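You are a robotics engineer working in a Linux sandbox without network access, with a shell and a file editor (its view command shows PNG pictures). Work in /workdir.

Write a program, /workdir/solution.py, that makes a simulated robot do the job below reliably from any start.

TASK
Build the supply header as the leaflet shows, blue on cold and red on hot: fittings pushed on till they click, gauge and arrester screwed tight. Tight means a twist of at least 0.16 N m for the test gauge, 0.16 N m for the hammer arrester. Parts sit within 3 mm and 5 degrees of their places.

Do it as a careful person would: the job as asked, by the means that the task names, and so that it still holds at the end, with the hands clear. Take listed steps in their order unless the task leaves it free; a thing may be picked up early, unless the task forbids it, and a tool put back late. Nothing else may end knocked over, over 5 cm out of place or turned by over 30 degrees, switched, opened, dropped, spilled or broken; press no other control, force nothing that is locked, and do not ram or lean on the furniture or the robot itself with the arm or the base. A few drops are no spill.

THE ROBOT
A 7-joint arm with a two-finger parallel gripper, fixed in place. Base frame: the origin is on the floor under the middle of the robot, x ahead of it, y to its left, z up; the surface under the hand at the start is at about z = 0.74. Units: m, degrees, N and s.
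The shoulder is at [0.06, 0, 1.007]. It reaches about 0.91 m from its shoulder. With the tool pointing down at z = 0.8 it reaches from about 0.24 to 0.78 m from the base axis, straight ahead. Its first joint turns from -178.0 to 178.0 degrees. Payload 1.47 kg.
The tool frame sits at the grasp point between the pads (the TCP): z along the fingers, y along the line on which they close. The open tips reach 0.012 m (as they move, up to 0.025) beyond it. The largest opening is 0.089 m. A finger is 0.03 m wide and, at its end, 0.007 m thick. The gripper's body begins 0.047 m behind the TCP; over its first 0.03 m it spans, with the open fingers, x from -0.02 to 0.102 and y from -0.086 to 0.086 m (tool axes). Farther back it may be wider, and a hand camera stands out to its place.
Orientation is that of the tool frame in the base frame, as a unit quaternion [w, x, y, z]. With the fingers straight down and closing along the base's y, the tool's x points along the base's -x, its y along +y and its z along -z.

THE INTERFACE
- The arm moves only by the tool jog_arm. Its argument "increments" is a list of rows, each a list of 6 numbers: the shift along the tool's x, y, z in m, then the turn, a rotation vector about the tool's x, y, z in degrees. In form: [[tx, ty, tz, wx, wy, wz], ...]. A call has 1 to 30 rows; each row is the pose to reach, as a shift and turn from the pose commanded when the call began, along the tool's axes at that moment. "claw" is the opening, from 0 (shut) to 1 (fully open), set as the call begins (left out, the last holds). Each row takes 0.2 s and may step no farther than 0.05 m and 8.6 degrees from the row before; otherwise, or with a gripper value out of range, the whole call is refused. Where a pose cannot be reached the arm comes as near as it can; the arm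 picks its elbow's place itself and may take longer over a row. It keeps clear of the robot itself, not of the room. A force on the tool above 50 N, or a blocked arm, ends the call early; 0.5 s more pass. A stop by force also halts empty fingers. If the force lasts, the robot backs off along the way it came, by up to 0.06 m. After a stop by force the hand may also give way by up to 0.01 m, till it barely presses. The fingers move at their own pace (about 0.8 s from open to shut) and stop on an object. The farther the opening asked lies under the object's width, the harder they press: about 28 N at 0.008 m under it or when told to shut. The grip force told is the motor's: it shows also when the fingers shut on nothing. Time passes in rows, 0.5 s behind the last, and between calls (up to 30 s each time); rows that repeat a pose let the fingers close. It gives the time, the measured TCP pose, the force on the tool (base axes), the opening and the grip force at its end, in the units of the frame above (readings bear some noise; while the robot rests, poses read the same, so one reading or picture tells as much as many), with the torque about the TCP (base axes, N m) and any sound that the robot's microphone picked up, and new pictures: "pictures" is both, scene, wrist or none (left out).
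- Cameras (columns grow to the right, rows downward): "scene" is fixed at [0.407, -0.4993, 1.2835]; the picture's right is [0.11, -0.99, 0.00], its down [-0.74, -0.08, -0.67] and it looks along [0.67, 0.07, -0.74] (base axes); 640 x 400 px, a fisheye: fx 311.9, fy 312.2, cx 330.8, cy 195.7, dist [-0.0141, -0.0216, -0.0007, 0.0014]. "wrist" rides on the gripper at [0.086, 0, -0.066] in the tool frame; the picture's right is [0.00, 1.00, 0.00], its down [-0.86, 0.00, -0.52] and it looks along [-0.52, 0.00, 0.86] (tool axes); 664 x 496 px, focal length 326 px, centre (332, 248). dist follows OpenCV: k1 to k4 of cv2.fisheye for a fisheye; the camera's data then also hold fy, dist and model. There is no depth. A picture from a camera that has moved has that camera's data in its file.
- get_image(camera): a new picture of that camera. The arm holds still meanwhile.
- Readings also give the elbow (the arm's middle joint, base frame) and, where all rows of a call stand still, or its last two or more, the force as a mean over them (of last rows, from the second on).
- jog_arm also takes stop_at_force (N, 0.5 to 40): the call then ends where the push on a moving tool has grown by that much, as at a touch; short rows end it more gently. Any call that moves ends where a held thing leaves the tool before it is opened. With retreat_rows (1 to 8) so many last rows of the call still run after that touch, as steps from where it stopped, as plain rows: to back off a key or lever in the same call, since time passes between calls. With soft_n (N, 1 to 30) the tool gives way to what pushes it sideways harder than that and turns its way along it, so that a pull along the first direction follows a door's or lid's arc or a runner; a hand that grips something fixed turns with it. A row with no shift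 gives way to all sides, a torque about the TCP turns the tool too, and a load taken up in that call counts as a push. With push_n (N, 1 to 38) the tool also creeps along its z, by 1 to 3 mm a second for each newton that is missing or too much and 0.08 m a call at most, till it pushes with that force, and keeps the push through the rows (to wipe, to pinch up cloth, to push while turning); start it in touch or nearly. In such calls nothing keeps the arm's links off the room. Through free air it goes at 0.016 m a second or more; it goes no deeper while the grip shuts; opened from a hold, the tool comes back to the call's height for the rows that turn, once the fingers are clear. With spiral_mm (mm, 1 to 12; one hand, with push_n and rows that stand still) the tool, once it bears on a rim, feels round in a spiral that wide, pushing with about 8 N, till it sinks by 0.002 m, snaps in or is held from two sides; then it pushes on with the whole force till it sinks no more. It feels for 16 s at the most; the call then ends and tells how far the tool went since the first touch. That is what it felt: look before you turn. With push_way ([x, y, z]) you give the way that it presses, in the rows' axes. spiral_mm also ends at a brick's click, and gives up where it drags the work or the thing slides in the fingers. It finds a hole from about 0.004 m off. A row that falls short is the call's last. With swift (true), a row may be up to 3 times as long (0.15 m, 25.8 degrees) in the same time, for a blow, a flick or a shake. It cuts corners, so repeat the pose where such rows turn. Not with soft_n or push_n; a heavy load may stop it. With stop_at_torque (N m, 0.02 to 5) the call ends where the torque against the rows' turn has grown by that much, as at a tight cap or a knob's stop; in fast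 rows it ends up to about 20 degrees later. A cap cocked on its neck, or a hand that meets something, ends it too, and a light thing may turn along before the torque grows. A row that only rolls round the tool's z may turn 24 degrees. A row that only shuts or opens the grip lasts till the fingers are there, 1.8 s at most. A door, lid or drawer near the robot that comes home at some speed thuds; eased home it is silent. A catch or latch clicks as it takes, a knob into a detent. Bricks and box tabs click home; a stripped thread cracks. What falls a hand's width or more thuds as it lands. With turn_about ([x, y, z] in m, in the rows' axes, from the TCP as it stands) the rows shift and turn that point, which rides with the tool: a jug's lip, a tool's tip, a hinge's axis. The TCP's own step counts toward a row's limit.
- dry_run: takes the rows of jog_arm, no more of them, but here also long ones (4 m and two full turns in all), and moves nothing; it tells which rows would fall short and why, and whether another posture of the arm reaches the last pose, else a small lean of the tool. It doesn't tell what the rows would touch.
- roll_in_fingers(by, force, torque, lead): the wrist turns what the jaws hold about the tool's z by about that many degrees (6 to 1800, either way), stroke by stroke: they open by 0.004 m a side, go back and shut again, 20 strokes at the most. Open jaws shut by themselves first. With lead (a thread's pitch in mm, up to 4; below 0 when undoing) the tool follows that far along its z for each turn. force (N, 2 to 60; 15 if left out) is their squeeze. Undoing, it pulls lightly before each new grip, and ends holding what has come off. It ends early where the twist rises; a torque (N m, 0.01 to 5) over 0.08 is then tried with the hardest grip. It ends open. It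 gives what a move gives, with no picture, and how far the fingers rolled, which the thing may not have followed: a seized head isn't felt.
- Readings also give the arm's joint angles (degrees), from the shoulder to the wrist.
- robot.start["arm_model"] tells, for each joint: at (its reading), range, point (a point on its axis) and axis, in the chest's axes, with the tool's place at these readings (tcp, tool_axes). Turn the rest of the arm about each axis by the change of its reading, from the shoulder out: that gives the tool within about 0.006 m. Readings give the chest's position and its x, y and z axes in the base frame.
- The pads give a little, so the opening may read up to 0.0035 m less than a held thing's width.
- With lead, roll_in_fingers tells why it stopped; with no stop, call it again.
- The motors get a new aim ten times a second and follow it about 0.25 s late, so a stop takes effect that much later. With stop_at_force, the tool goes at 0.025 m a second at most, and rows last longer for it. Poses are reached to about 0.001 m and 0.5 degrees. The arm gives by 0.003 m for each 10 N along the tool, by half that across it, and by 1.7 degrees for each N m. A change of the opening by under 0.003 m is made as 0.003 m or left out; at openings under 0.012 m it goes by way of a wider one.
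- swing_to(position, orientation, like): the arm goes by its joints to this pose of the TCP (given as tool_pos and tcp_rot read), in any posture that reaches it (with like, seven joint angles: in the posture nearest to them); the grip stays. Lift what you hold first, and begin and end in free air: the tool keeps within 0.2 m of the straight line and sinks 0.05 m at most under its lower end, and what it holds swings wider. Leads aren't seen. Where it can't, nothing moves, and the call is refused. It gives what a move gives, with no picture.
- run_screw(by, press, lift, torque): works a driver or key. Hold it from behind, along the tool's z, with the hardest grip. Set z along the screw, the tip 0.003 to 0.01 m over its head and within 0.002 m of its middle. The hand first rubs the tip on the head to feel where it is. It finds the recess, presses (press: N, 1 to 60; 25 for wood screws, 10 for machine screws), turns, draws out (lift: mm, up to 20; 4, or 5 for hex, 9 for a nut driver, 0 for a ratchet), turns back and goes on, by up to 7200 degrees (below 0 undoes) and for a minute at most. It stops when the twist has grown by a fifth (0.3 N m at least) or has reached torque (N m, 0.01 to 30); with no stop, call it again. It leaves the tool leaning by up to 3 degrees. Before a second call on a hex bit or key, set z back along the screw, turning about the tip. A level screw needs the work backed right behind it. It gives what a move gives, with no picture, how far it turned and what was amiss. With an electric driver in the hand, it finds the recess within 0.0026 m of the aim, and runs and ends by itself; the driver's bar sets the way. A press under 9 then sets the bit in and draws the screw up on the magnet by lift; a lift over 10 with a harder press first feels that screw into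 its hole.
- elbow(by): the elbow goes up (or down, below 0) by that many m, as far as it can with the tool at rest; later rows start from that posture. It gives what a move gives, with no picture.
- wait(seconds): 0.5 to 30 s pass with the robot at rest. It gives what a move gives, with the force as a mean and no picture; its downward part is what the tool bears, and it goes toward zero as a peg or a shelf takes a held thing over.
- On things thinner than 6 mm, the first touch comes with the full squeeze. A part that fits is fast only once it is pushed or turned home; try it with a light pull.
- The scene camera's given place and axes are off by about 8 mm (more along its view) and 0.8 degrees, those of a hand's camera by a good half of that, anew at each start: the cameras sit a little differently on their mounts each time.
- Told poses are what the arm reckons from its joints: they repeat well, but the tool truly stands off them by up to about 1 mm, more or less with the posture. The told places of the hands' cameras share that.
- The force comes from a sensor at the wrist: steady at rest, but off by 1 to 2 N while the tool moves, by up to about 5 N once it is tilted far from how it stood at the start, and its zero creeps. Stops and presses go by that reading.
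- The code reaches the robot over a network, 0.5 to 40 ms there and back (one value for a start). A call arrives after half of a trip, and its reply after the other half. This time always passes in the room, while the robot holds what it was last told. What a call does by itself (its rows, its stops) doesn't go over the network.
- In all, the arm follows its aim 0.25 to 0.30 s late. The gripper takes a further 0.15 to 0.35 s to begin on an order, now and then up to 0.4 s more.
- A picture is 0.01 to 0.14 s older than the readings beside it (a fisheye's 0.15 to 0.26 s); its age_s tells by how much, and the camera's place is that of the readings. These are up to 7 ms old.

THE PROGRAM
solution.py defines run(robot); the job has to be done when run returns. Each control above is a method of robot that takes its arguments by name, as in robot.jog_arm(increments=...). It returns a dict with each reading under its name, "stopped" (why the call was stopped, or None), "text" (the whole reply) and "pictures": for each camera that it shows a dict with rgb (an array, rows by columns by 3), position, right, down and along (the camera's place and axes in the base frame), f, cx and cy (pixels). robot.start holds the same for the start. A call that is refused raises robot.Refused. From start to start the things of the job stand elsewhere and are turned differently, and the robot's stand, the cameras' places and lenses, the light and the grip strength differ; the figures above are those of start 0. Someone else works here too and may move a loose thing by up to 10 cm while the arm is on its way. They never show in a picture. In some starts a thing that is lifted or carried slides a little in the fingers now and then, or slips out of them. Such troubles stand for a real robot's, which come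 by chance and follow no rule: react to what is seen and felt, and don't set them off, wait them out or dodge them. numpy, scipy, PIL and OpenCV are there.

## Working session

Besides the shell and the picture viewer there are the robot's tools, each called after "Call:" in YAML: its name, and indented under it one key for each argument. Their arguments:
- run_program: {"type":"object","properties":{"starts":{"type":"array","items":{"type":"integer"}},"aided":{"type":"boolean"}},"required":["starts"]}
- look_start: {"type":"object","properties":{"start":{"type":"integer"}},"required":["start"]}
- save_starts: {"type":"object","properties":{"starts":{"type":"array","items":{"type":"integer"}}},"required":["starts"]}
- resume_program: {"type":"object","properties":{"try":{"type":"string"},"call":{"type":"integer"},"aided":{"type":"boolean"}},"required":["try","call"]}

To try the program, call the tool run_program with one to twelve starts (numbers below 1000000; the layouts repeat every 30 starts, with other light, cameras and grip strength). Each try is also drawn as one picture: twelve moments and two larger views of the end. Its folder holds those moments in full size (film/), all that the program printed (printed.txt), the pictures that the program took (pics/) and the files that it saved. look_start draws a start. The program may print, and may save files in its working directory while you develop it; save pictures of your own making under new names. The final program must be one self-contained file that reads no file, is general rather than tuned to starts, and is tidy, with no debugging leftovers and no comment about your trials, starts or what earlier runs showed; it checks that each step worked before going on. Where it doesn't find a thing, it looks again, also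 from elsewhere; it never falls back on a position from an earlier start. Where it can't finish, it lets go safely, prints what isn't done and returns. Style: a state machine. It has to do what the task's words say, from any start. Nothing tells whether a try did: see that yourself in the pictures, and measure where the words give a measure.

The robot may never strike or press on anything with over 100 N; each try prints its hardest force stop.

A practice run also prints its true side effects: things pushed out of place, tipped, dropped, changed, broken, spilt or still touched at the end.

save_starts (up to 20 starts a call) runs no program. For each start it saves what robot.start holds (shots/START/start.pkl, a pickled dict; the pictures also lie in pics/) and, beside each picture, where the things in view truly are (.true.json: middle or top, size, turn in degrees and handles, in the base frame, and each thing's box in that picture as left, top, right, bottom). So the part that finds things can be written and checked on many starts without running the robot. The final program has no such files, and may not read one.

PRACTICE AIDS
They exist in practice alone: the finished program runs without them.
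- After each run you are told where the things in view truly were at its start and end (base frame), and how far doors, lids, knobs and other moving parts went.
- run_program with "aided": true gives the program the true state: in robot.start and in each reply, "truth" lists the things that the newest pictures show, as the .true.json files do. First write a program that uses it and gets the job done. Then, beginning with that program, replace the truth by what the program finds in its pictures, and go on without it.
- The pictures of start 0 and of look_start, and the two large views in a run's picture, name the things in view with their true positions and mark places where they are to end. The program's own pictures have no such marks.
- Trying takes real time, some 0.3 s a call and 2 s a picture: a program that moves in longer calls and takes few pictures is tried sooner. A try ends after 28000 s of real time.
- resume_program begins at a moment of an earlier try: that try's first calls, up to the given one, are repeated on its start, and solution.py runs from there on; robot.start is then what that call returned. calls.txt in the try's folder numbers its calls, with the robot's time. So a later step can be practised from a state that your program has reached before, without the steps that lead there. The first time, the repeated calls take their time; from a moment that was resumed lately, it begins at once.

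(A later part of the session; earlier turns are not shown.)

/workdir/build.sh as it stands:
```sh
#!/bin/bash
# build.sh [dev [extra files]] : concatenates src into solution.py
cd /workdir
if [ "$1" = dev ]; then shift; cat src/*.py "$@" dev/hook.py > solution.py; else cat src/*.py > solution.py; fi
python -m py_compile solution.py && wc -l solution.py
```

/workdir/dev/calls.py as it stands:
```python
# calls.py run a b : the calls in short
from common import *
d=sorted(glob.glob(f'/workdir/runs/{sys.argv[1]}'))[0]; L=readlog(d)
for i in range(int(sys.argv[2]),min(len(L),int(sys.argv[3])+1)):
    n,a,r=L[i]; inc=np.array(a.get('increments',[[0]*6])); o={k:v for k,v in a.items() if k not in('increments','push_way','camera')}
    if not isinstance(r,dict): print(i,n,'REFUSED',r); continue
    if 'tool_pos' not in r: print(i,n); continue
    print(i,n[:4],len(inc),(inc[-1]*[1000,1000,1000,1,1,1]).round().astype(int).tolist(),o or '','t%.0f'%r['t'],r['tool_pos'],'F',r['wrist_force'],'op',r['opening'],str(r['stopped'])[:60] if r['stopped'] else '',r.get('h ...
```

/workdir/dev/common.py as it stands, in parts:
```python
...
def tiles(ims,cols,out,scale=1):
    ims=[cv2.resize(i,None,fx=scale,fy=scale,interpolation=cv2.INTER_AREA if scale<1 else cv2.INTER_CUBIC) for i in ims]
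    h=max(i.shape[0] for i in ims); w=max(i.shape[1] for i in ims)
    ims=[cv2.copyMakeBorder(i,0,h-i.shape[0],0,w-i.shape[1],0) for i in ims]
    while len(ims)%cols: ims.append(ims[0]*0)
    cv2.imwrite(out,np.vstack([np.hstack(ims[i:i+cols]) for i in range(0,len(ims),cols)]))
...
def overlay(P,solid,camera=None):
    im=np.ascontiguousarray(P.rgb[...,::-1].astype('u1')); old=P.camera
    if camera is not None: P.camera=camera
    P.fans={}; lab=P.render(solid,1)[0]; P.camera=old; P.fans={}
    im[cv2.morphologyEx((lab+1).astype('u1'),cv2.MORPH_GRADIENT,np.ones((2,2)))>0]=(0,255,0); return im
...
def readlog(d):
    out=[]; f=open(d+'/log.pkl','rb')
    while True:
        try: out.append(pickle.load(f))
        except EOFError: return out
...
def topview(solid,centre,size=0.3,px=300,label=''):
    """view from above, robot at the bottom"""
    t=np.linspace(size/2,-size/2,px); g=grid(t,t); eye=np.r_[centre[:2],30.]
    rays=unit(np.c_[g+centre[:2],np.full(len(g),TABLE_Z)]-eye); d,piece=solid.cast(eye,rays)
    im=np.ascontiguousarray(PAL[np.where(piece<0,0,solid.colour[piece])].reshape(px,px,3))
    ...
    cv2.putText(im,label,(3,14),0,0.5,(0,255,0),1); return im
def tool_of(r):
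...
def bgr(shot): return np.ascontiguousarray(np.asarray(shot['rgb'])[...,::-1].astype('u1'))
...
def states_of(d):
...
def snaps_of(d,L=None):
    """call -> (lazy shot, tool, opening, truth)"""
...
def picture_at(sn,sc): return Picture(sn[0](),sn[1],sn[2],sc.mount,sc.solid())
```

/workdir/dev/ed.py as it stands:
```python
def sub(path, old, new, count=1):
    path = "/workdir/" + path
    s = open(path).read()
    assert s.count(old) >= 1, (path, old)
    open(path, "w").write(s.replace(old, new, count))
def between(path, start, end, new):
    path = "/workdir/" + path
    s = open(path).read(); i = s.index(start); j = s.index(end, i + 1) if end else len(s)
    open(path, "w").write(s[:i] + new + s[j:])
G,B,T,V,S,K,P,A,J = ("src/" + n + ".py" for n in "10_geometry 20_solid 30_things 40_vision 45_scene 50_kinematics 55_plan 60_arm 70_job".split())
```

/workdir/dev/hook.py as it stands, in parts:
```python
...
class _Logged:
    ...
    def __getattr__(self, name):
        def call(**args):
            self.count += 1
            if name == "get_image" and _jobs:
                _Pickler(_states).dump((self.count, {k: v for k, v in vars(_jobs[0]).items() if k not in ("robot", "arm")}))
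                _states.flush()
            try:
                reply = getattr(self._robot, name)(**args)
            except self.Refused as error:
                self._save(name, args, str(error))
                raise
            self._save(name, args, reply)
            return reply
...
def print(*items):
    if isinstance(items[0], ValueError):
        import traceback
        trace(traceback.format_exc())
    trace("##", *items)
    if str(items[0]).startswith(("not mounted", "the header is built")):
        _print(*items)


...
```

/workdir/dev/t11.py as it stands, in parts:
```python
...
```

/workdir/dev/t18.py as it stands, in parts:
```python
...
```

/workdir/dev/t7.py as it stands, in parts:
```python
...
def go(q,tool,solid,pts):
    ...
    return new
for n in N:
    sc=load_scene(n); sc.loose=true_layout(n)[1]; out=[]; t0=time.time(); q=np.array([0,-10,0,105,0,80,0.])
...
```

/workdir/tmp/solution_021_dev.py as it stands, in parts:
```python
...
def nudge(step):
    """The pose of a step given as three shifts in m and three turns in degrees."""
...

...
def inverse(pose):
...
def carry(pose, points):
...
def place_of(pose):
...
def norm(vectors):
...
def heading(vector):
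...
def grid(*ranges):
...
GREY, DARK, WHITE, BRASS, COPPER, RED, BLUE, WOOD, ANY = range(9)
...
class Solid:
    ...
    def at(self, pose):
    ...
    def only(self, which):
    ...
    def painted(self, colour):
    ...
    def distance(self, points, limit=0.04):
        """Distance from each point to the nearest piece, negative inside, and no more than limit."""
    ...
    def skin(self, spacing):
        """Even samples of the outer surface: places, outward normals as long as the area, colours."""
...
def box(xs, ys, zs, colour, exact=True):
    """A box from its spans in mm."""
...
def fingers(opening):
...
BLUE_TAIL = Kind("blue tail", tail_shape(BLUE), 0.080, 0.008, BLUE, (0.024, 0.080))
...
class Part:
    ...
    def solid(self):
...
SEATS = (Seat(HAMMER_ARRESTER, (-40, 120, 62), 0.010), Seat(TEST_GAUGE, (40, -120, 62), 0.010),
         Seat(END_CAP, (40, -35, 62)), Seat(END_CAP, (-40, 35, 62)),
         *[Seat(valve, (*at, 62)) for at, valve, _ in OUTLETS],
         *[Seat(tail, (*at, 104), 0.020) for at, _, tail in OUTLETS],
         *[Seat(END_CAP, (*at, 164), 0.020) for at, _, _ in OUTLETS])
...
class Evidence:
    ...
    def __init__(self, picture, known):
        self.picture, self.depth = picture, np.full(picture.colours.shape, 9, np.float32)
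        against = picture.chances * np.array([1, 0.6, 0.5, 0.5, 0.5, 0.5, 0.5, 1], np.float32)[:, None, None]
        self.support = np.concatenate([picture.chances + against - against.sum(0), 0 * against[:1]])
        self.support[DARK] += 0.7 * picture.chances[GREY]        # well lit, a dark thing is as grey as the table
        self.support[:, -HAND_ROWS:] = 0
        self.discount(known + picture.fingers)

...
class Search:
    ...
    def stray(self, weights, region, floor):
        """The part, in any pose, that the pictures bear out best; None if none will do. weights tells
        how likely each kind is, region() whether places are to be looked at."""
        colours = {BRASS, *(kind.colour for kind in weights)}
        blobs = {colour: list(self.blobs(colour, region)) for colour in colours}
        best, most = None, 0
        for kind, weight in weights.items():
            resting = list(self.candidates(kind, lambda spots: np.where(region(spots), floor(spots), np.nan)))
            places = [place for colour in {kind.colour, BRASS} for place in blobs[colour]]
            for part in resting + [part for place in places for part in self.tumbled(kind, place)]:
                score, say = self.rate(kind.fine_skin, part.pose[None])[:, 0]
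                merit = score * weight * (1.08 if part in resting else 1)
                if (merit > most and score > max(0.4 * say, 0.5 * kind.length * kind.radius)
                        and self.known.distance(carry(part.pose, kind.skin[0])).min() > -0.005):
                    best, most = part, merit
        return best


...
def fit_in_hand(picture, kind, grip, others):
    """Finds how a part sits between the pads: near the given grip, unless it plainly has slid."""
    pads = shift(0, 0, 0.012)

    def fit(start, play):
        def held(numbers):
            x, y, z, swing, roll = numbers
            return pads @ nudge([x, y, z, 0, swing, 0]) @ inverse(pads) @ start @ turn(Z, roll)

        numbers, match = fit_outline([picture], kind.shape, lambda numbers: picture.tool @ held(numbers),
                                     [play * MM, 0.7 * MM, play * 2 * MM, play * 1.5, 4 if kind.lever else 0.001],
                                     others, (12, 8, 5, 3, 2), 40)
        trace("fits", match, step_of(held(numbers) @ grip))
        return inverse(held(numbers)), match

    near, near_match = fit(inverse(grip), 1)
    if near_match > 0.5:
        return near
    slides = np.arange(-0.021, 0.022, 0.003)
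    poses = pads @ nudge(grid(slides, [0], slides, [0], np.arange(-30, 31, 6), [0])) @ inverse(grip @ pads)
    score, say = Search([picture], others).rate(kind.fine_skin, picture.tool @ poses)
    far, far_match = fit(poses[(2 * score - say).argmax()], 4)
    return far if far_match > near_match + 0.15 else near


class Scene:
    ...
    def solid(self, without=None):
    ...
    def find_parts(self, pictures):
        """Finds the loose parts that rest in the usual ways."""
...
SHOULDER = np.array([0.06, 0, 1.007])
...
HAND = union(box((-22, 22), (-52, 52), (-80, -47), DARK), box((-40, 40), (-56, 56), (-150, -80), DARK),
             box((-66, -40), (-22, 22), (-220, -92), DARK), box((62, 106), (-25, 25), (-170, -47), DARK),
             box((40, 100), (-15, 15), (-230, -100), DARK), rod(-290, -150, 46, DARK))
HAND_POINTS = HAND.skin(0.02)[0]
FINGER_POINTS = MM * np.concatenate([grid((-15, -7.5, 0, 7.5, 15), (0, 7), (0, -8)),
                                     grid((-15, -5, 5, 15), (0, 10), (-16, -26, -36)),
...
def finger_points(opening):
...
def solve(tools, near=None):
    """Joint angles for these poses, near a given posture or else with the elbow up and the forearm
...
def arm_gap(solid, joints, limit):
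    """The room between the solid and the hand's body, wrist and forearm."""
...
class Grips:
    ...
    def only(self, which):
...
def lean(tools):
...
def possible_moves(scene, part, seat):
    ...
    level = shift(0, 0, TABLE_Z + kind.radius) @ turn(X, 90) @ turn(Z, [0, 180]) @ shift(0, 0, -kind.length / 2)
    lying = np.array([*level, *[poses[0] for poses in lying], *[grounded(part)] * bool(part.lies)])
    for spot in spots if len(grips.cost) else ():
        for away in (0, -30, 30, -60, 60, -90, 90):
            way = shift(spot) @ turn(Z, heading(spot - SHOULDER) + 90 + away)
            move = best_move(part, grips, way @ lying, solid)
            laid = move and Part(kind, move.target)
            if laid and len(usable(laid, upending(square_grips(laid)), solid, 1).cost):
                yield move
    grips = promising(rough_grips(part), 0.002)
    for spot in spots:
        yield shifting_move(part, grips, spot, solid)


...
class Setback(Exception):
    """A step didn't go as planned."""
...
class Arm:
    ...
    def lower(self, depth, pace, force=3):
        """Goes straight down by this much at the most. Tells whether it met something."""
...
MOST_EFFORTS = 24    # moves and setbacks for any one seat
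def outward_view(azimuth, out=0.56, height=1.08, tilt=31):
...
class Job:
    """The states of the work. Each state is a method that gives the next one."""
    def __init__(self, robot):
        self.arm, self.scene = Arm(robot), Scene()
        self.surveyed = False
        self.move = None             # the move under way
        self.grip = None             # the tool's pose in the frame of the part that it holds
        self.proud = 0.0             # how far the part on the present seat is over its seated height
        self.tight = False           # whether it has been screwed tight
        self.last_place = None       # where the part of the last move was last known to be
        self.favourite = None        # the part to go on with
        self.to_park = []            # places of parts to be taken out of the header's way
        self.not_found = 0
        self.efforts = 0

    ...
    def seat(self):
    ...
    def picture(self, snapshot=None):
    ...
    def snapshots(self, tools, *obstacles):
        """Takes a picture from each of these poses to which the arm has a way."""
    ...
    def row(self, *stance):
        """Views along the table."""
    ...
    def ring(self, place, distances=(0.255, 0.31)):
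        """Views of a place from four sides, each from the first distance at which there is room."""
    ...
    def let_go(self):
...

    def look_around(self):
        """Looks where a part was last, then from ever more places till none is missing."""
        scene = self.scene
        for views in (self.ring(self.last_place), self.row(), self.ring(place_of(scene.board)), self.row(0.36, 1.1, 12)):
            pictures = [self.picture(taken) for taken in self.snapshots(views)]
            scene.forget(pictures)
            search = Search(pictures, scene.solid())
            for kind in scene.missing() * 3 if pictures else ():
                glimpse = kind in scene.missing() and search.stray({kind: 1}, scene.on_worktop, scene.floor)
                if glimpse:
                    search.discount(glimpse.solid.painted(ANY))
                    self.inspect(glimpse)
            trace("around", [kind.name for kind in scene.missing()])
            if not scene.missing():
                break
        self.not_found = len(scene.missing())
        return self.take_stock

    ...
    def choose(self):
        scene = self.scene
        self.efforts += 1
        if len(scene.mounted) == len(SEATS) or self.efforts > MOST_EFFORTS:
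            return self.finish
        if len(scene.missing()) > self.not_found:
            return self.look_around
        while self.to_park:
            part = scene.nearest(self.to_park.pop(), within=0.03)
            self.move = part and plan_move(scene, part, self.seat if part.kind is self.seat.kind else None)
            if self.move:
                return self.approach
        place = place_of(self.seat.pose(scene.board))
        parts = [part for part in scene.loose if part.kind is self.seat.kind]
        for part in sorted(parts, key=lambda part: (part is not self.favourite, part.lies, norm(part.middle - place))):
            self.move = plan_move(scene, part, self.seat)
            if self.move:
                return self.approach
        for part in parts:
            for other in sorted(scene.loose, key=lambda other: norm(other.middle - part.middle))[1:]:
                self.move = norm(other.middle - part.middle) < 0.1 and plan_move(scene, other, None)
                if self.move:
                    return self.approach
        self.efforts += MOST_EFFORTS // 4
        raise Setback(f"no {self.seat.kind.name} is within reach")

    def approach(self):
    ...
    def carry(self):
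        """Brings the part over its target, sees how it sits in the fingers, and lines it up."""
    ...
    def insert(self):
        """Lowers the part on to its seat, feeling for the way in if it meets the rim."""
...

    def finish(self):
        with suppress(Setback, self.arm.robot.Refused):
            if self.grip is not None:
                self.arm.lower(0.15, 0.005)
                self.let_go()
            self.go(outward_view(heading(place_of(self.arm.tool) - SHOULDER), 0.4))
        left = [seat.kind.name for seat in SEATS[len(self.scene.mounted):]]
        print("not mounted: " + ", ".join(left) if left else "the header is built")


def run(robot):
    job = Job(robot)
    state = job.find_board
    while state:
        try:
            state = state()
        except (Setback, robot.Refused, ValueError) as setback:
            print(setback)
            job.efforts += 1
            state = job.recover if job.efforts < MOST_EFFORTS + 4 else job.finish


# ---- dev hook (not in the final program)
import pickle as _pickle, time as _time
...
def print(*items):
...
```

```bash
cd /workdir/dev; export OMP_NUM_THREADS=1 OPENBLAS_NUM_THREADS=1; awk '{n=substr($1,2)+0} n>=566 && n<=680' ../runs/021_start82/trace.txt | cut -c1-140; python - <<'E'
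from common import *
d='/workdir/runs/021_start82'; SN=snaps_of(d); ST=states_of(d); L=readlog(d); st=ST[561]; p=picture_at(SN[561],st.scene); m=st.move
T=tool_of(L[566][2]); f=fingers(0.052).at(T); sc=st.scene
print(lean(m.grip.tool),place_of(m.grip.tool),m.grip.tool[:3,1],[ (t['name'],t['centre'],t['yaw'],t['tilt']) for t in SN[561][3] if norm(np.array(t['centre'])-m.part.middle)<0.09],m.part.middle)
pts=carry(T,finger_points(0.052)); print(pts[:,2].min(),[r.distance(pts).min() for r in sc.props],m.part.solid.distance(pts).min())
tiles([bgr(SN[561][0]()),overlay(p,sc.solid()+f.painted(RED)),topview(sc.solid()+f.only([0,4]),m.part.middle,0.16,496)],3,'/workdir/tmp/a.png',0.7)
E
```

```text
[566] ## the arm doesn't get to where it should be
[604] free 0.74 [-0.2, 0.0, -0.4, -1.4, -0.3, -1.3] [0.8, 0.4, 0.8] 89.81
[604] inspect blue valve [0.8, 0.4, 0.8] 90.00 4 ('blue valve', array([0.7666, 0.3893, 0.7526]), 90)
[604] around []
[612] confirm 0.79 0.90
[612] see blue valve [-0.5, 1.1, -0.1, 0.1, 0.0, -0.4] shift 12.0mm
[617] grip 40.7mm 40.0mm 14.88 [-0.5, -0.4, -0.9]
[624] fits 0.64 [-0.4, -0.2, -0.1, -0.1, -0.2, -0.0]
[628] down [-0.1, -0.1, -0.6] [-0.1, -0.2, -0.7]
[638] confirm 0.73 0.88
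[638] see blue valve [1.1, -0.9, -0.6, 0.1, -0.0, 0.1] shift 12.0mm
[643] grip 40.3mm 40.0mm 30.05 [-0.1, -0.5, -0.4]
[650] fits 0.61 [-1.1, 0.1, -0.6, -1.0, 0.1, 0.6]
[654] down [0.9, 0.3, 0.6] [-0.1, -0.4, -0.2]
[664] confirm 0.76 0.71
[664] see blue valve [0.6, -0.0, 0.0, 0.0, -0.0, 0.3] mount 12.0mm
[669] grip 39.9mm 40.0mm 0.36 [-0.3, -0.1, -0.7]
[677] fits 0.72 [-0.5, -0.2, 0.4, -0.0, -0.4, 0.8]
29.999999999999993 [0.7711 0.3833 0.7737] [ 0.309  -0.9511 -0.    ] [('blue pipe tail', [0.7, 0.34, 0.785], -90.0, 0), ('blue shut-off valve', [0.767, 0.382, 0.751], -71.0, 90)] [0.767  0.3893 0.753 ]
0.7517927294268902 [np.float64(0.04), np.float64(0.04), np.float64(0.04)] 0.004411670579032342
```

View /workdir/tmp/a.png

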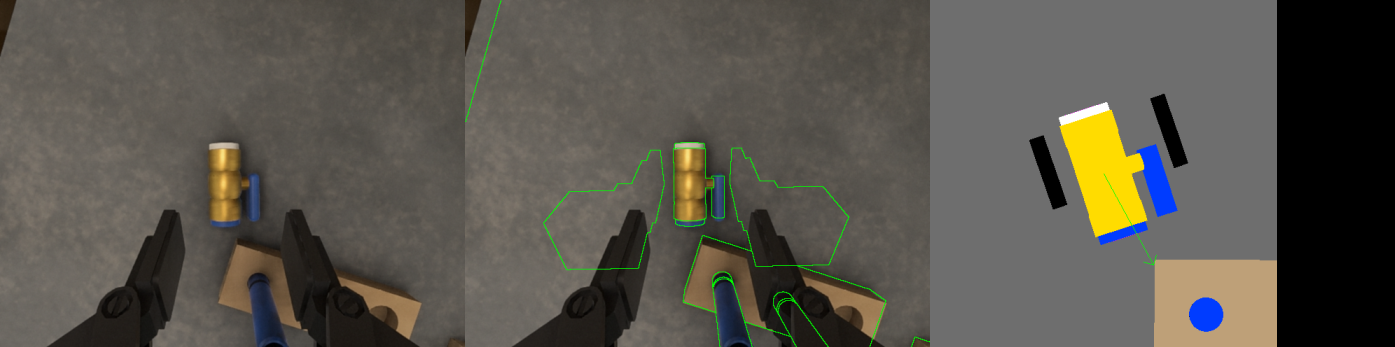

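```bash
cd /workdir/dev; export OMP_NUM_THREADS=1 OPENBLAS_NUM_THREADS=1; python - <<'E'
from common import *
d='/workdir/runs/021_start82'; ST=states_of(d); L=readlog(d); st=ST[561]; sc=st.scene; m=st.move
for c in (563,566):
    T=tool_of(L[c][2]); a=np.radians(np.arange(0,360,45)); rim=np.c_[0.7+0.008*np.cos(a),0.34+0.008*np.sin(a),0.825+0*a]
    q=carry(inverse(T),rim); print((q*1000).round().tolist(),(HAND.distance(q)*1000).round(),L[c][2]['wrist_force'],L[c][2]['ft_torque'])
print([(p.middle,p.tilt) for p in sc.loose if p.kind is BLUE_TAIL])
T=m.grip.tool; print(arm_gap(sc.solid(m.part),solve(T[None]),0.025), HAND.distance(carry(inverse(T),rim)).min())
E
```

```text
[[-41.0, 20.0, -76.0], [-42.0, 14.0, -76.0], [-46.0, 10.0, -79.0], [-51.0, 10.0, -82.0], [-55.0, 15.0, -84.0], [-54.0, 21.0, -84.0], [-50.0, 25.0, -81.0], [-45.0, 25.0, -78.0]] [ 4.  4.  6. 10.  8.  8. 10.  5.] [-0.7, -0.7, 5.9] [-0.18, 0.42, -0.01]
[[-41.0, 22.0, -76.0], [-42.0, 16.0, -77.0], [-46.0, 12.0, -79.0], [-51.0, 13.0, -82.0], [-54.0, 17.0, -84.0], [-54.0, 23.0, -84.0], [-50.0, 27.0, -81.0], [-45.0, 27.0, -78.0]] [ 4.  4.  6. 10.  8.  8. 10.  5.] [-1.8, -1.0, 20.4] [-0.81, 1.42, 0.02]
[(array([0.702, 0.342, 0.785]), np.float64(0.0)), (array([0.7014, 0.2918, 0.785 ]), np.float64(0.0))]
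[0.0078] -0.0013587676960694836
```

```bash
cd /workdir/dev; export OMP_NUM_THREADS=1 OPENBLAS_NUM_THREADS=1; cat > /tmp/e.py <<'E'
import sys; sys.path.insert(0,'/workdir/dev')
from ed import *
sub(K,"box((-66, -40), (-22, 22), (-220, -92), DARK)","box((-66, -40), (-24, 24), (-220, -80), DARK)")
sub(K,"HAND_POINTS = HAND.skin(0.02)[0]\n","""HAND_POINTS = np.concatenate([HAND.skin(0.025)[0], *[
    carry(frame, size * grid(*[np.linspace(-1, 1, 2 + int(half / 0.007)) for half in size[:2]], [1]))
    for frame, size in zip(HAND.frame[:4], HAND.size)]])
""")
sub(S,"    slides = np.arange(-0.021, 0.022, 0.003)\n    poses = pads @ nudge(grid(slides, [0], slides, [0], np.arange(-30, 31, 6), [0])) @ inverse(grip @ pads)\n",
"    slides = grid(np.arange(-7, 8) * 0.003, [0], np.arange(-4, 14) * 0.003, [0], np.arange(-30, 31, 6), [0])\n    poses = pads @ nudge(slides) @ inverse(grip @ pads)\n")
sub(V,"self.support[DARK] += 0.7 * picture.chances[GREY]        #","self.support[DARK] += 0.85 * picture.chances[GREY]       #")
sub(V,"and self.known.distance(carry(part.pose, kind.skin[0])).min() > -0.005):","and -0.005 < self.known.distance(carry(part.pose, kind.fine_skin[0])).min() < 0.009):")
sub(V,'''        """The part, in any pose, that the pictures bear out best; None if none will do. weights tells
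        how likely each kind is, region() whether places are to be looked at."""''','''        """The part, resting on something in any pose, that the pictures bear out best; None if none will
        do. weights tells how likely each kind is, region() whether places are to be looked at."""''')
sub(J,'''        self.efforts += MOST_EFFORTS // 4
        raise Setback(f"no {self.seat.kind.name} is within reach")
''','''        print(f"no {self.seat.kind.name} is within reach")
        self.efforts += MOST_EFFORTS // 4
        return self.look_afresh
''')
sub(J,'''    def look_around(self):''','''    def look_afresh(self):
        """Gives up all that is believed of the loose parts, as some of it may be wrong."""
        taken = self.snapshots(self.row() + self.ring(place_of(self.scene.board)))
        if taken:
            self.scene.find_parts([self.picture(snapshot) for snapshot in taken])
        return self.look_around

    def look_around(self):''')
E
python /tmp/e.py; python - <<'E'
from common import *
print(len(HAND_POINTS),len(HAND.skin(0.02)[0]))
d='/workdir/runs/021_start82'; ST=states_of(d); st=ST[561]; sc=st.scene; m=st.move
print(arm_gap(sc.solid(m.part),solve(m.grip.tool[None]),0.025))
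E
python t11.py 021_start69:230:0.42,0.248,0.764 021_start69:167:0.64,0.277,0.764; python t18.py 021_start77;  python t18.py 021_start69; awk '{n=substr($1,2)+0} n>=214 && n<=330' ../runs/021_start76/trace.txt | cut -c1-140
```

```text
378 321
[-0.0012]
021_start69 ('test gauge', array([0.4205, 0.2492, 0.7637]), np.float64(180.0))
021_start69 ('test gauge', array([0.6401, 0.2784, 0.7637]), np.float64(180.0))
77 107 hammer arrester 0.01 [0, 0, -1, 0, 0, 0] 0.70 [0, -1, 26, 0, 0, 0] 0.8s
77 114 hammer arrester 0.22 [0, 0, 1, 0, 0, 0] 0.55 [-17, 0, 16, 0, 24, 0] 0.7s
69 189 test gauge 0.25 [-1, 1, -2, 0, 0, 0] 0.39 [2, -1, 30, 0, 7, 0] 0.5s
[214] inspect end cap [0.5, 0.3, 0.8] 3.51 4 None
[214] around ['end cap']
[252] free 0.94 [-0.1, 0.2, -1.7, 0.5, 1.0, 0.1] [0.4, 0.3, 0.8] 1.11
[252] inspect end cap [0.4, 0.3, 0.8] 10.56 4 ('end cap', array([0.4192, 0.3489, 0.7541]), 0)
[252] around []
[259] confirm 0.69 0.92
[259] see hammer arrester [1.0, -0.3, -0.6, -0.1, -0.0, -0.2] shift 12.0mm
[264] grip 28.4mm 29.0mm 29.59 [0.0, 0.3, 0.1]
[270] fits 0.55 [0.8, 0.1, -0.1, -0.0, -0.3, 0.0]
[274] down [0.1, -0.1, 1.3] [-0.4, -0.4, 0.1]
[283] confirm 0.78 0.75
[283] see hammer arrester [0.3, -0.2, 0.0, 0.0, -0.0, -0.0] mount 12.0mm
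[288] grip 28.4mm 29.0mm 0.36 [-0.2, 0.4, 0.3]
[294] fits 0.55 [-0.1, 0.1, -0.7, 0.0, -0.6, -0.0]
[298] touch 7.8mm [0.1, -0.1, -0.1]
[299] roll 1080.00 None
[300] roll 309.00 the twist at the wrist rose to the torque asked for
[307] top -0.8mm 0.0mm [-0.3, 0.0, 0.8]
[308] ## 1: the hammer arrester is on
[314] confirm 0.74 0.65
[314] see test gauge [-0.1, 0.5, 0.0, 0.0, 0.0, -0.0] mount 12.0mm
[319] grip 49.6mm 50.0mm 0.11 [-0.3, -0.8, 2.8]
[326] fits 0.35 [-0.1, 0.4, 0.2, 0.0, 0.5, 0.0]
[326] fits 0.23 [-10.1, 0.6, 15.7, 0.0, 17.2, 0.0]
[329] touch 7.6mm [-0.2, 0.0, 0.1]
[330] roll 1110.00 None
```

```bash
cd /workdir/dev; export OMP_NUM_THREADS=1 OPENBLAS_NUM_THREADS=1; python calls.py 021_start76 147 155 | cut -c1-200; python - <<'E'
from common import *
L=readlog('/workdir/runs/021_start76')
for i in (152,153): print(L[i][2]['text'][:900]); print([(t['centre'],t['tilt']) for t in (L[i][2].get('truth') or []) if 'arrester' in t['name']])
print([(t['centre'],t['tilt']) for t in L[148][2]['truth'] if 'arrester' in t['name']])
E
grep -h -B1 "roll " ../runs/02[01]_*/trace.txt | grep touch | awk '{print $3,$4,$5,$6}' | sort | tr '\n' ';'
```

```text
147 jog_ 1 [0, 0, 0, 0, 0, 0]  t236 [0.5689, 0.3107, 0.9032] F [-0.2, 0.1, -1.2] op 0.0284   
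148 get_image
149 jog_ 1 [0, 1, -1, 0, 0, 0]  t237 [0.5704, 0.3098, 0.9047] F [-0.4, 0.1, -1.0] op 0.0284   
150 jog_ 1 [0, -1, 0, 0, 0, 0]  t237 [0.5693, 0.3106, 0.9045] F [-0.3, 0.2, -1.1] op 0.0284   
151 jog_ 8 [0, 0, 22, 0, 0, 0] {'stop_at_force': 5} t240 [0.5692, 0.3107, 0.8818] F [-0.2, -0.1, -1.0] op 0.0284   
152 jog_ 19 [0, 0, 19, 0, 0, 0] {'stop_at_force': 3} t242 [0.5704, 0.31, 0.8731] F [3.0, 1.4, -3.9] op 0.0284 stopped in row 10: the force on the tool changed by as much   
153 roll 1 [0, 0, 0, 0, 0, 0] {'by': 1800, 'lead': np.float64(1.8), 'torque': 0.25} t263 [0.5666, 0.3138, 0.876] F [-0.3, 0.4, -0.3] op 0.0 the grip shut on nothing  
154 jog_ 1 [0, 0, 0, 0, 0, 0] {'claw': 0.4606741573033708} t265 [0.5666, 0.3137, 0.876] F [-0.3, 0.4, -0.2] op 0.0407   
155 jog_ 3 [0, 0, -70, 0, 0, 0]  t266 [0.5661, 0.3139, 0.9452] F [0.1, 0.3, -0.4] op 0.0407   
t: 242.1
tool_pos: [0.5704, 0.31, 0.8731]
tcp_rot: [0.0, 0.967, 0.255, -0.002]
wrist_force: [3.0, 1.4, -3.9]
ft_torque: [-0.01, -0.18, 0.0]
opening: 0.0284
grasp_force: 27.5
joint angles: [27.7, 29.6, 4.3, 92.4, -2.4, 58.2, 3.3]
elbow: [0.2268, 0.092, 1.2361]
joints allow a turn about the tool's z of: [200.0, -200.0]
chest position: [0.0002, 0.0002, 1.0071]
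chest axes: [[1.0, 0.0, -0.0002], [0.0, 1.0, -0.0001], [0.0002, 0.0001, 1.0]]
stopped in row 10: the force on the tool changed by as much as was asked; the commanded pose now lies on the row's line, as far along as the tool got
[([0.57, 0.31, 0.86], 0)]
t: 263.1
tool_pos: [0.5666, 0.3138, 0.876]
tcp_rot: [-0.002, 0.967, 0.254, -0.002]
wrist_force: [-0.3, 0.4, -0.3]
mean force: [-0.32, 0.44, -0.23]
ft_torque: [-0.05, -0.04, 0.0]
opening: 0.0
grasp_force: 22.8
joint angles: [26.4, 29.3, 6.5, 92.5, -3.4, 58.5, 4.5]
elbow: [0.227, 0.089, 1.237]
chest position: [0.0001, 0.0001, 1.0071]
chest axes: [[1.0, 0.0, 0.0], [0.0, 1.0, 0.0], [0.0, 0.0, 1.0]]
fingers rolled: 180.0
strokes: 2
stopped: the grip shut on nothing
[([0.497, 0.336, 0.754], 90)]
[([0.569, 0.31, 0.89], 0)]
5.9mm [0.2, -0.5, -0.5];6.5mm [-0.9, -0.1, -0.6];6.7mm [-0.4, 0.1, -0.1];6.7mm [-1.5, 0.0, 0.3];6.7mm [1.2, 0.0, -0.9];6.8mm [3.0, 1.4, -3.9];6.9mm [-0.2, 0.2, 0.2];6.9mm [0.9, -0.6, -0.1];6.9mm [2.1, 1.1, -0.5];7.0mm [-0.5, 0.6, 0.4];7.0mm [0.0, 1.1, -1.3];7.0mm [0.6, -0.1, 0.9];7.1mm [-0.4, 0.8, 0.0];7.1mm [-0.6, -1.0, -0.6];7.1mm [0.5, 0.8, -0.6];7.1mm [2.1, 0.3, -0.5];7.1mm [2.1, 1.7, -0.6];7.2mm [0.4, 0.3, 0.0];7.2mm [2.2, 2.2, -2.0];7.3mm [-0.5, 0.3, -1.0];7.3mm [-0.7, -0.5, -0.1];7.3mm [0.0, -1.2, -0.2];7.3mm [0.2, 0.7, 0.6];7.3mm [0.7, -0.7, 0.0];7.4mm [-0.1, 0.2, 0.6];7.4mm [-0.1, 0.8, 0.5];7.4mm [0.1, 0.2, -0.2];7.4mm [0.3, -0.7, -0.6];7.4mm [0.8, 0.6, -2.5];7.4mm [1.2, 0.1, -1.8];7.6mm [-0.2, 0.0, 0.1];7.6mm [-0.4, -0.4, -0.4];7.6mm [0.2, 0.3, -0.1];7.6mm [0.7, -0.1, 0.0];7.6mm [1.9, -0.6, -0.9];7.7mm [2.8, -1.0, -2.2];7.8mm [0.1, -0.1, -0.1];7.8mm [1.0, -0.3, -0.6];7.9mm [-0.3, -0.3, 0.9];7.9mm [-0.8, 0.1, -1.5];
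```

```bash
cd /workdir/dev; export OMP_NUM_THREADS=1 OPENBLAS_NUM_THREADS=1; cat > t17.py <<'E'
from common import *
for d in sorted(glob.glob(f'/workdir/runs/{sys.argv[1]}_*')):
    A=readlog(d); L=[r for n,a,r in A if isinstance(r,dict) and 'tool_pos' in r]
    q=np.array([r['joint angles'] for r in L]); T=np.array([tool_of(r) for r in L]); s=solve(T); dev=abs(q-s)[:,:6].max(1)
    F=np.array([norm(np.array(r['wrist_force'])) for n,a,r in A if isinstance(r,dict) and 'tool_pos' in r and 'push_n' not in a])
    print(d[-3:],len(L),'swings',sum(n=='swing_to' for n,a,r in A),'refused',[(i,r[:50]) for i,(n,a,r) in enumerate(A) if isinstance(r,str)],'drift',np.nanpercentile(dev[2:],[50,95,100]).round(),'j7',abs(q[:,6]).max(),'F',np.sort(F)[-3:].round())
E
python t17.py 021; cat ../runs/021_*/trace.txt | grep -c "spiral"; grep -h "spiral" ../runs/021_*/trace.txt | cut -c1-120 | head -20; grep -h "push" ../runs/021_*/trace.txt | awk '{gsub(/\]/,"",$5); k=int($5/10+0.5)*10; a[k" "$6]++} END{for(k in a) print k,a[k]}' | sort -n; grep -h " yaw " ../runs/021_*/trace.txt | awk '{print $3}' | tr '\n' ' '
```

```text
t63 713 swings 9 refused [] drift [ 7. 28. 40.] j7 173.4 F [3. 4. 4.]
t66 783 swings 14 refused [] drift [ 8. 29. 39.] j7 159.5 F [2. 3. 3.]
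t69 373 swings 21 refused [] drift [11. 40. 60.] j7 155.1 F [4. 4. 4.]
t73 781 swings 8 refused [] drift [ 7. 31. 56.] j7 169.7 F [3. 3. 3.]
t74 815 swings 13 refused [] drift [14. 30. 68.] j7 162.6 F [2. 3. 4.]
t75 697 swings 8 refused [] drift [ 10.  25. 120.] j7 170.6 F [2. 2. 3.]
t76 952 swings 19 refused [] drift [ 8. 33. 59.] j7 174.5 F [2. 3. 5.]
t77 891 swings 20 refused [] drift [ 9. 33. 50.] j7 175.4 F [4. 4. 4.]
t78 1042 swings 25 refused [] drift [10. 31. 62.] j7 169.0 F [2. 2. 2.]
t80 732 swings 9 refused [] drift [ 9. 30. 44.] j7 167.6 F [3. 3. 5.]
t81 1020 swings 18 refused [] drift [ 8. 27. 48.] j7 168.6 F [2. 2. 4.]
t82 1154 swings 23 refused [] drift [  9.  29. 120.] j7 169.8 F [16. 20. 21.]
5
[119] spiral 7.6mm None [0.0, -0.0001, -0.0004] [1.5, 2.5, 5.8]
[589] spiral 1.4mm stopped in row 3: it sank and bears again, or is h [-0.0012, -0.0009, -0.0163] [0.1, 0.4, 1.1]
[839] spiral 1.9mm stopped in row 3: it sank and bears again, or is h [-0.001, -0.0013, -0.0173] [-0.6, -0.5, 1.8]
[235] spiral 9.8mm stopped in row 3: it sank and bears again, or is h [0.0023, 0.0027, -0.0051] [-1.0, -0.4, 0.8]
[810] spiral 1.2mm stopped in row 3: it sank and bears again, or is h [-0.0008, 0.0002, -0.0168] [-0.9, -0.1, 0.3]
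20 0 136
20 1 18
30 0 53
30 1 83
40 1 53
0.59 0.44 0.67 0.68 0.80 1.57 -0.25 -0.19 -17.1mm 0.23 -1.01 -0.54 1.80 -1.04 -0.87 0.90 0.99 -0.71 -0.52 -0.28 -0.14 -1.58 -0.76 -0.82 -2.49 0.49 0.32 0.47 -0.21 1.54 -0.38 -0.41 2.02 0.15 0.25 0.39 0.47 -0.29 -0.18 0.70 0.97 1.30 1.25 -0.36 -0.16 0.22 0.60 0.85 0.89 1.96 0.26 0.16 -0.46 -0.23 0.23 -47.2mm -0.34 -0.31 1.27 1.24 0.15 0.17 0.26 29.2mm 0.35 0.23 1.31 1.54 1.25 1.03 -0.17 -0.59 1.00 0.81 1.02 0.71 0.20 93.7mm 0.82 0.61 1.26 1.45 -1.05 -0.94 -9.7mm -0.16 0.17 -0.15 0.84 0.71 1.43 1.41 1.07 0.84 
```

```bash
cd /workdir/dev; export OMP_NUM_THREADS=1 OPENBLAS_NUM_THREADS=1; cat > /tmp/e.py <<'E'
import sys; sys.path.insert(0,'/workdir/dev')
from ed import *
sub(P,"                yield move\n","                move.in_doubt = abs(part.tilt - 90) > 7\n                yield move\n")
between(J,'    def finish(self):',None,'''    def finish(self):
        """Puts down what the hand still holds, takes the hand away and tells what is left undone."""
        with suppress(*self.troubles):
            if self.grip is not None:
                self.arm.lower(0.15, 0.005)
                self.let_go()
        with suppress(*self.troubles):
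            self.go(outward_view(heading(place_of(self.arm.tool) - SHOULDER), 0.4))
        left = [seat.kind.name for seat in SEATS[len(self.scene.mounted):]]
        print("not mounted: " + ", ".join(left) if left else "the header is built")


def run(robot):
    job = Job(robot)
    state = job.find_board
    while state:
        try:
            state = state()
        except job.troubles as trouble:
            print(trouble)
            job.efforts += 1
            state = job.recover if job.efforts < MOST_EFFORTS + 4 else job.finish
''')
sub(J,"        self.surveyed = False\n","        self.troubles = (Setback, robot.Refused, ValueError, IndexError, cv2.error)\n        self.surveyed = False\n")
sub('dev/hook.py',"isinstance(items[0], ValueError)","isinstance(items[0], (ValueError, IndexError, cv2.error))")
sub('dev/hook.py','("robot", "arm")','("robot", "arm", "troubles")')
E
python /tmp/e.py; python t7.py $(seq 0 14) > /tmp/a.txt & python t7.py $(seq 15 29) > /tmp/b.txt; wait; cat /tmp/a.txt /tmp/b.txt | cut -c1-260 | awk '/FAIL|LOOP|NO/ {print; next} {print $1,$2,NF-2}' | tr '\n' ';'
```

```text
0 18 26;1 16 25;2 30 25;3 20 25;4 24 29;5 39 29;6 15 23;7 35 25;8 26 26;9 15 26;10 25 25;11 22 25;12 20 28;13 20 25;14 27 24;15 30 22;16 17 26;17 17 24;18 15 23;19 21 A32_30 A30^60 A0>0 G0>0 c15>15 tight c15>15 v30_30 v4e_4 v0_0 v30^60 LOOP v0>0 v15_15 v30^60 v0>0 v30^60 v0>0 t30>30p10 t30>30 t0>0 t0>0 c15>15p10 c0>0 c0>0 c15>15;20 17 24;21 20 26;22 17 28;23 30 23;24 24 28;25 15 23;26 28 24;27 30 27;28 20 30;29 20 27;
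```

```bash
cd /workdir/dev; export OMP_NUM_THREADS=1 OPENBLAS_NUM_THREADS=1; sed 's/^for n in N:/ims=[]\nfor n in N:/; s/            do(m)$/            do(m); m.part.kind is BLUE_VALVE and ims.append(topview(sc.solid(),place_of(sc.board),1.0,400,out[-1])) or m.part.kind is BLUE_VALVE and print(out[-1],m.part.middle,Part(m.part.kind,m.target).middle,m.target[:3,2],m.target[:3,0])/' t7.py > t7b.py; echo "tiles(ims[:3],3,'/workdir/tmp/a.png')" >> t7b.py; python t7b.py 19
```

```text
v30_30 [0.7713 0.3089 0.753 ] [0.3895 0.3696 0.753 ] [0.6654 0.7465 0.    ] [-0.7327  0.6532 -0.1908]
v4e_4 [0.4932 0.2475 0.753 ] [0.4294 0.2496 0.7526] [-0.7071 -0.7071  0.    ] [ 0.6941 -0.6941 -0.1908]
v0_0 [0.4294 0.2496 0.7526] [0.4294 0.2496 0.753 ] [0.4377 0.8991 0.    ] [-0.8826  0.4296 -0.1908]
v30^60 [0.4294 0.2496 0.753 ] [0.4294 0.2496 0.771 ] [0. 0. 1.] [ 0.9659 -0.2588  0.    ]
v0>0 [0.4294 0.2496 0.771 ] [0.6494 0.2295 0.833 ] [0. 0. 1.] [-1.      0.0007  0.    ]
19 20 A32_30 A30^60 A0>0 G0>0 c15>15 tight c15>15 v30_30 v4e_4 v0_0 v30^60 LOOP v0>0 v15_15 v30^60 v0>0 v30^60 v0>0 t30>30p10 t30>30 t0>0 t0>0 c15>15p10 c0>0 c0>0 c15>15
```

View /workdir/tmp/a.png

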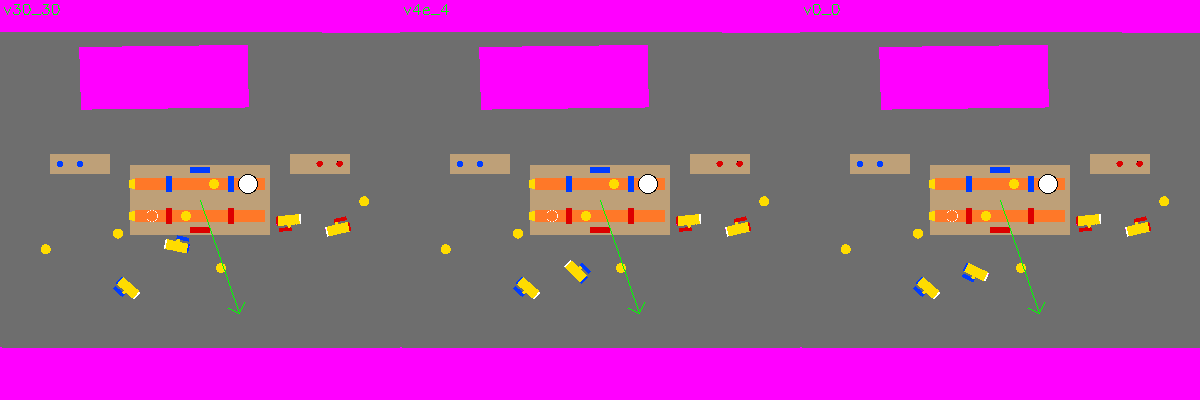

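```bash
cd /workdir; rm dev/t7b.py; ./build.sh dev
```

```text
1944 solution.py
```

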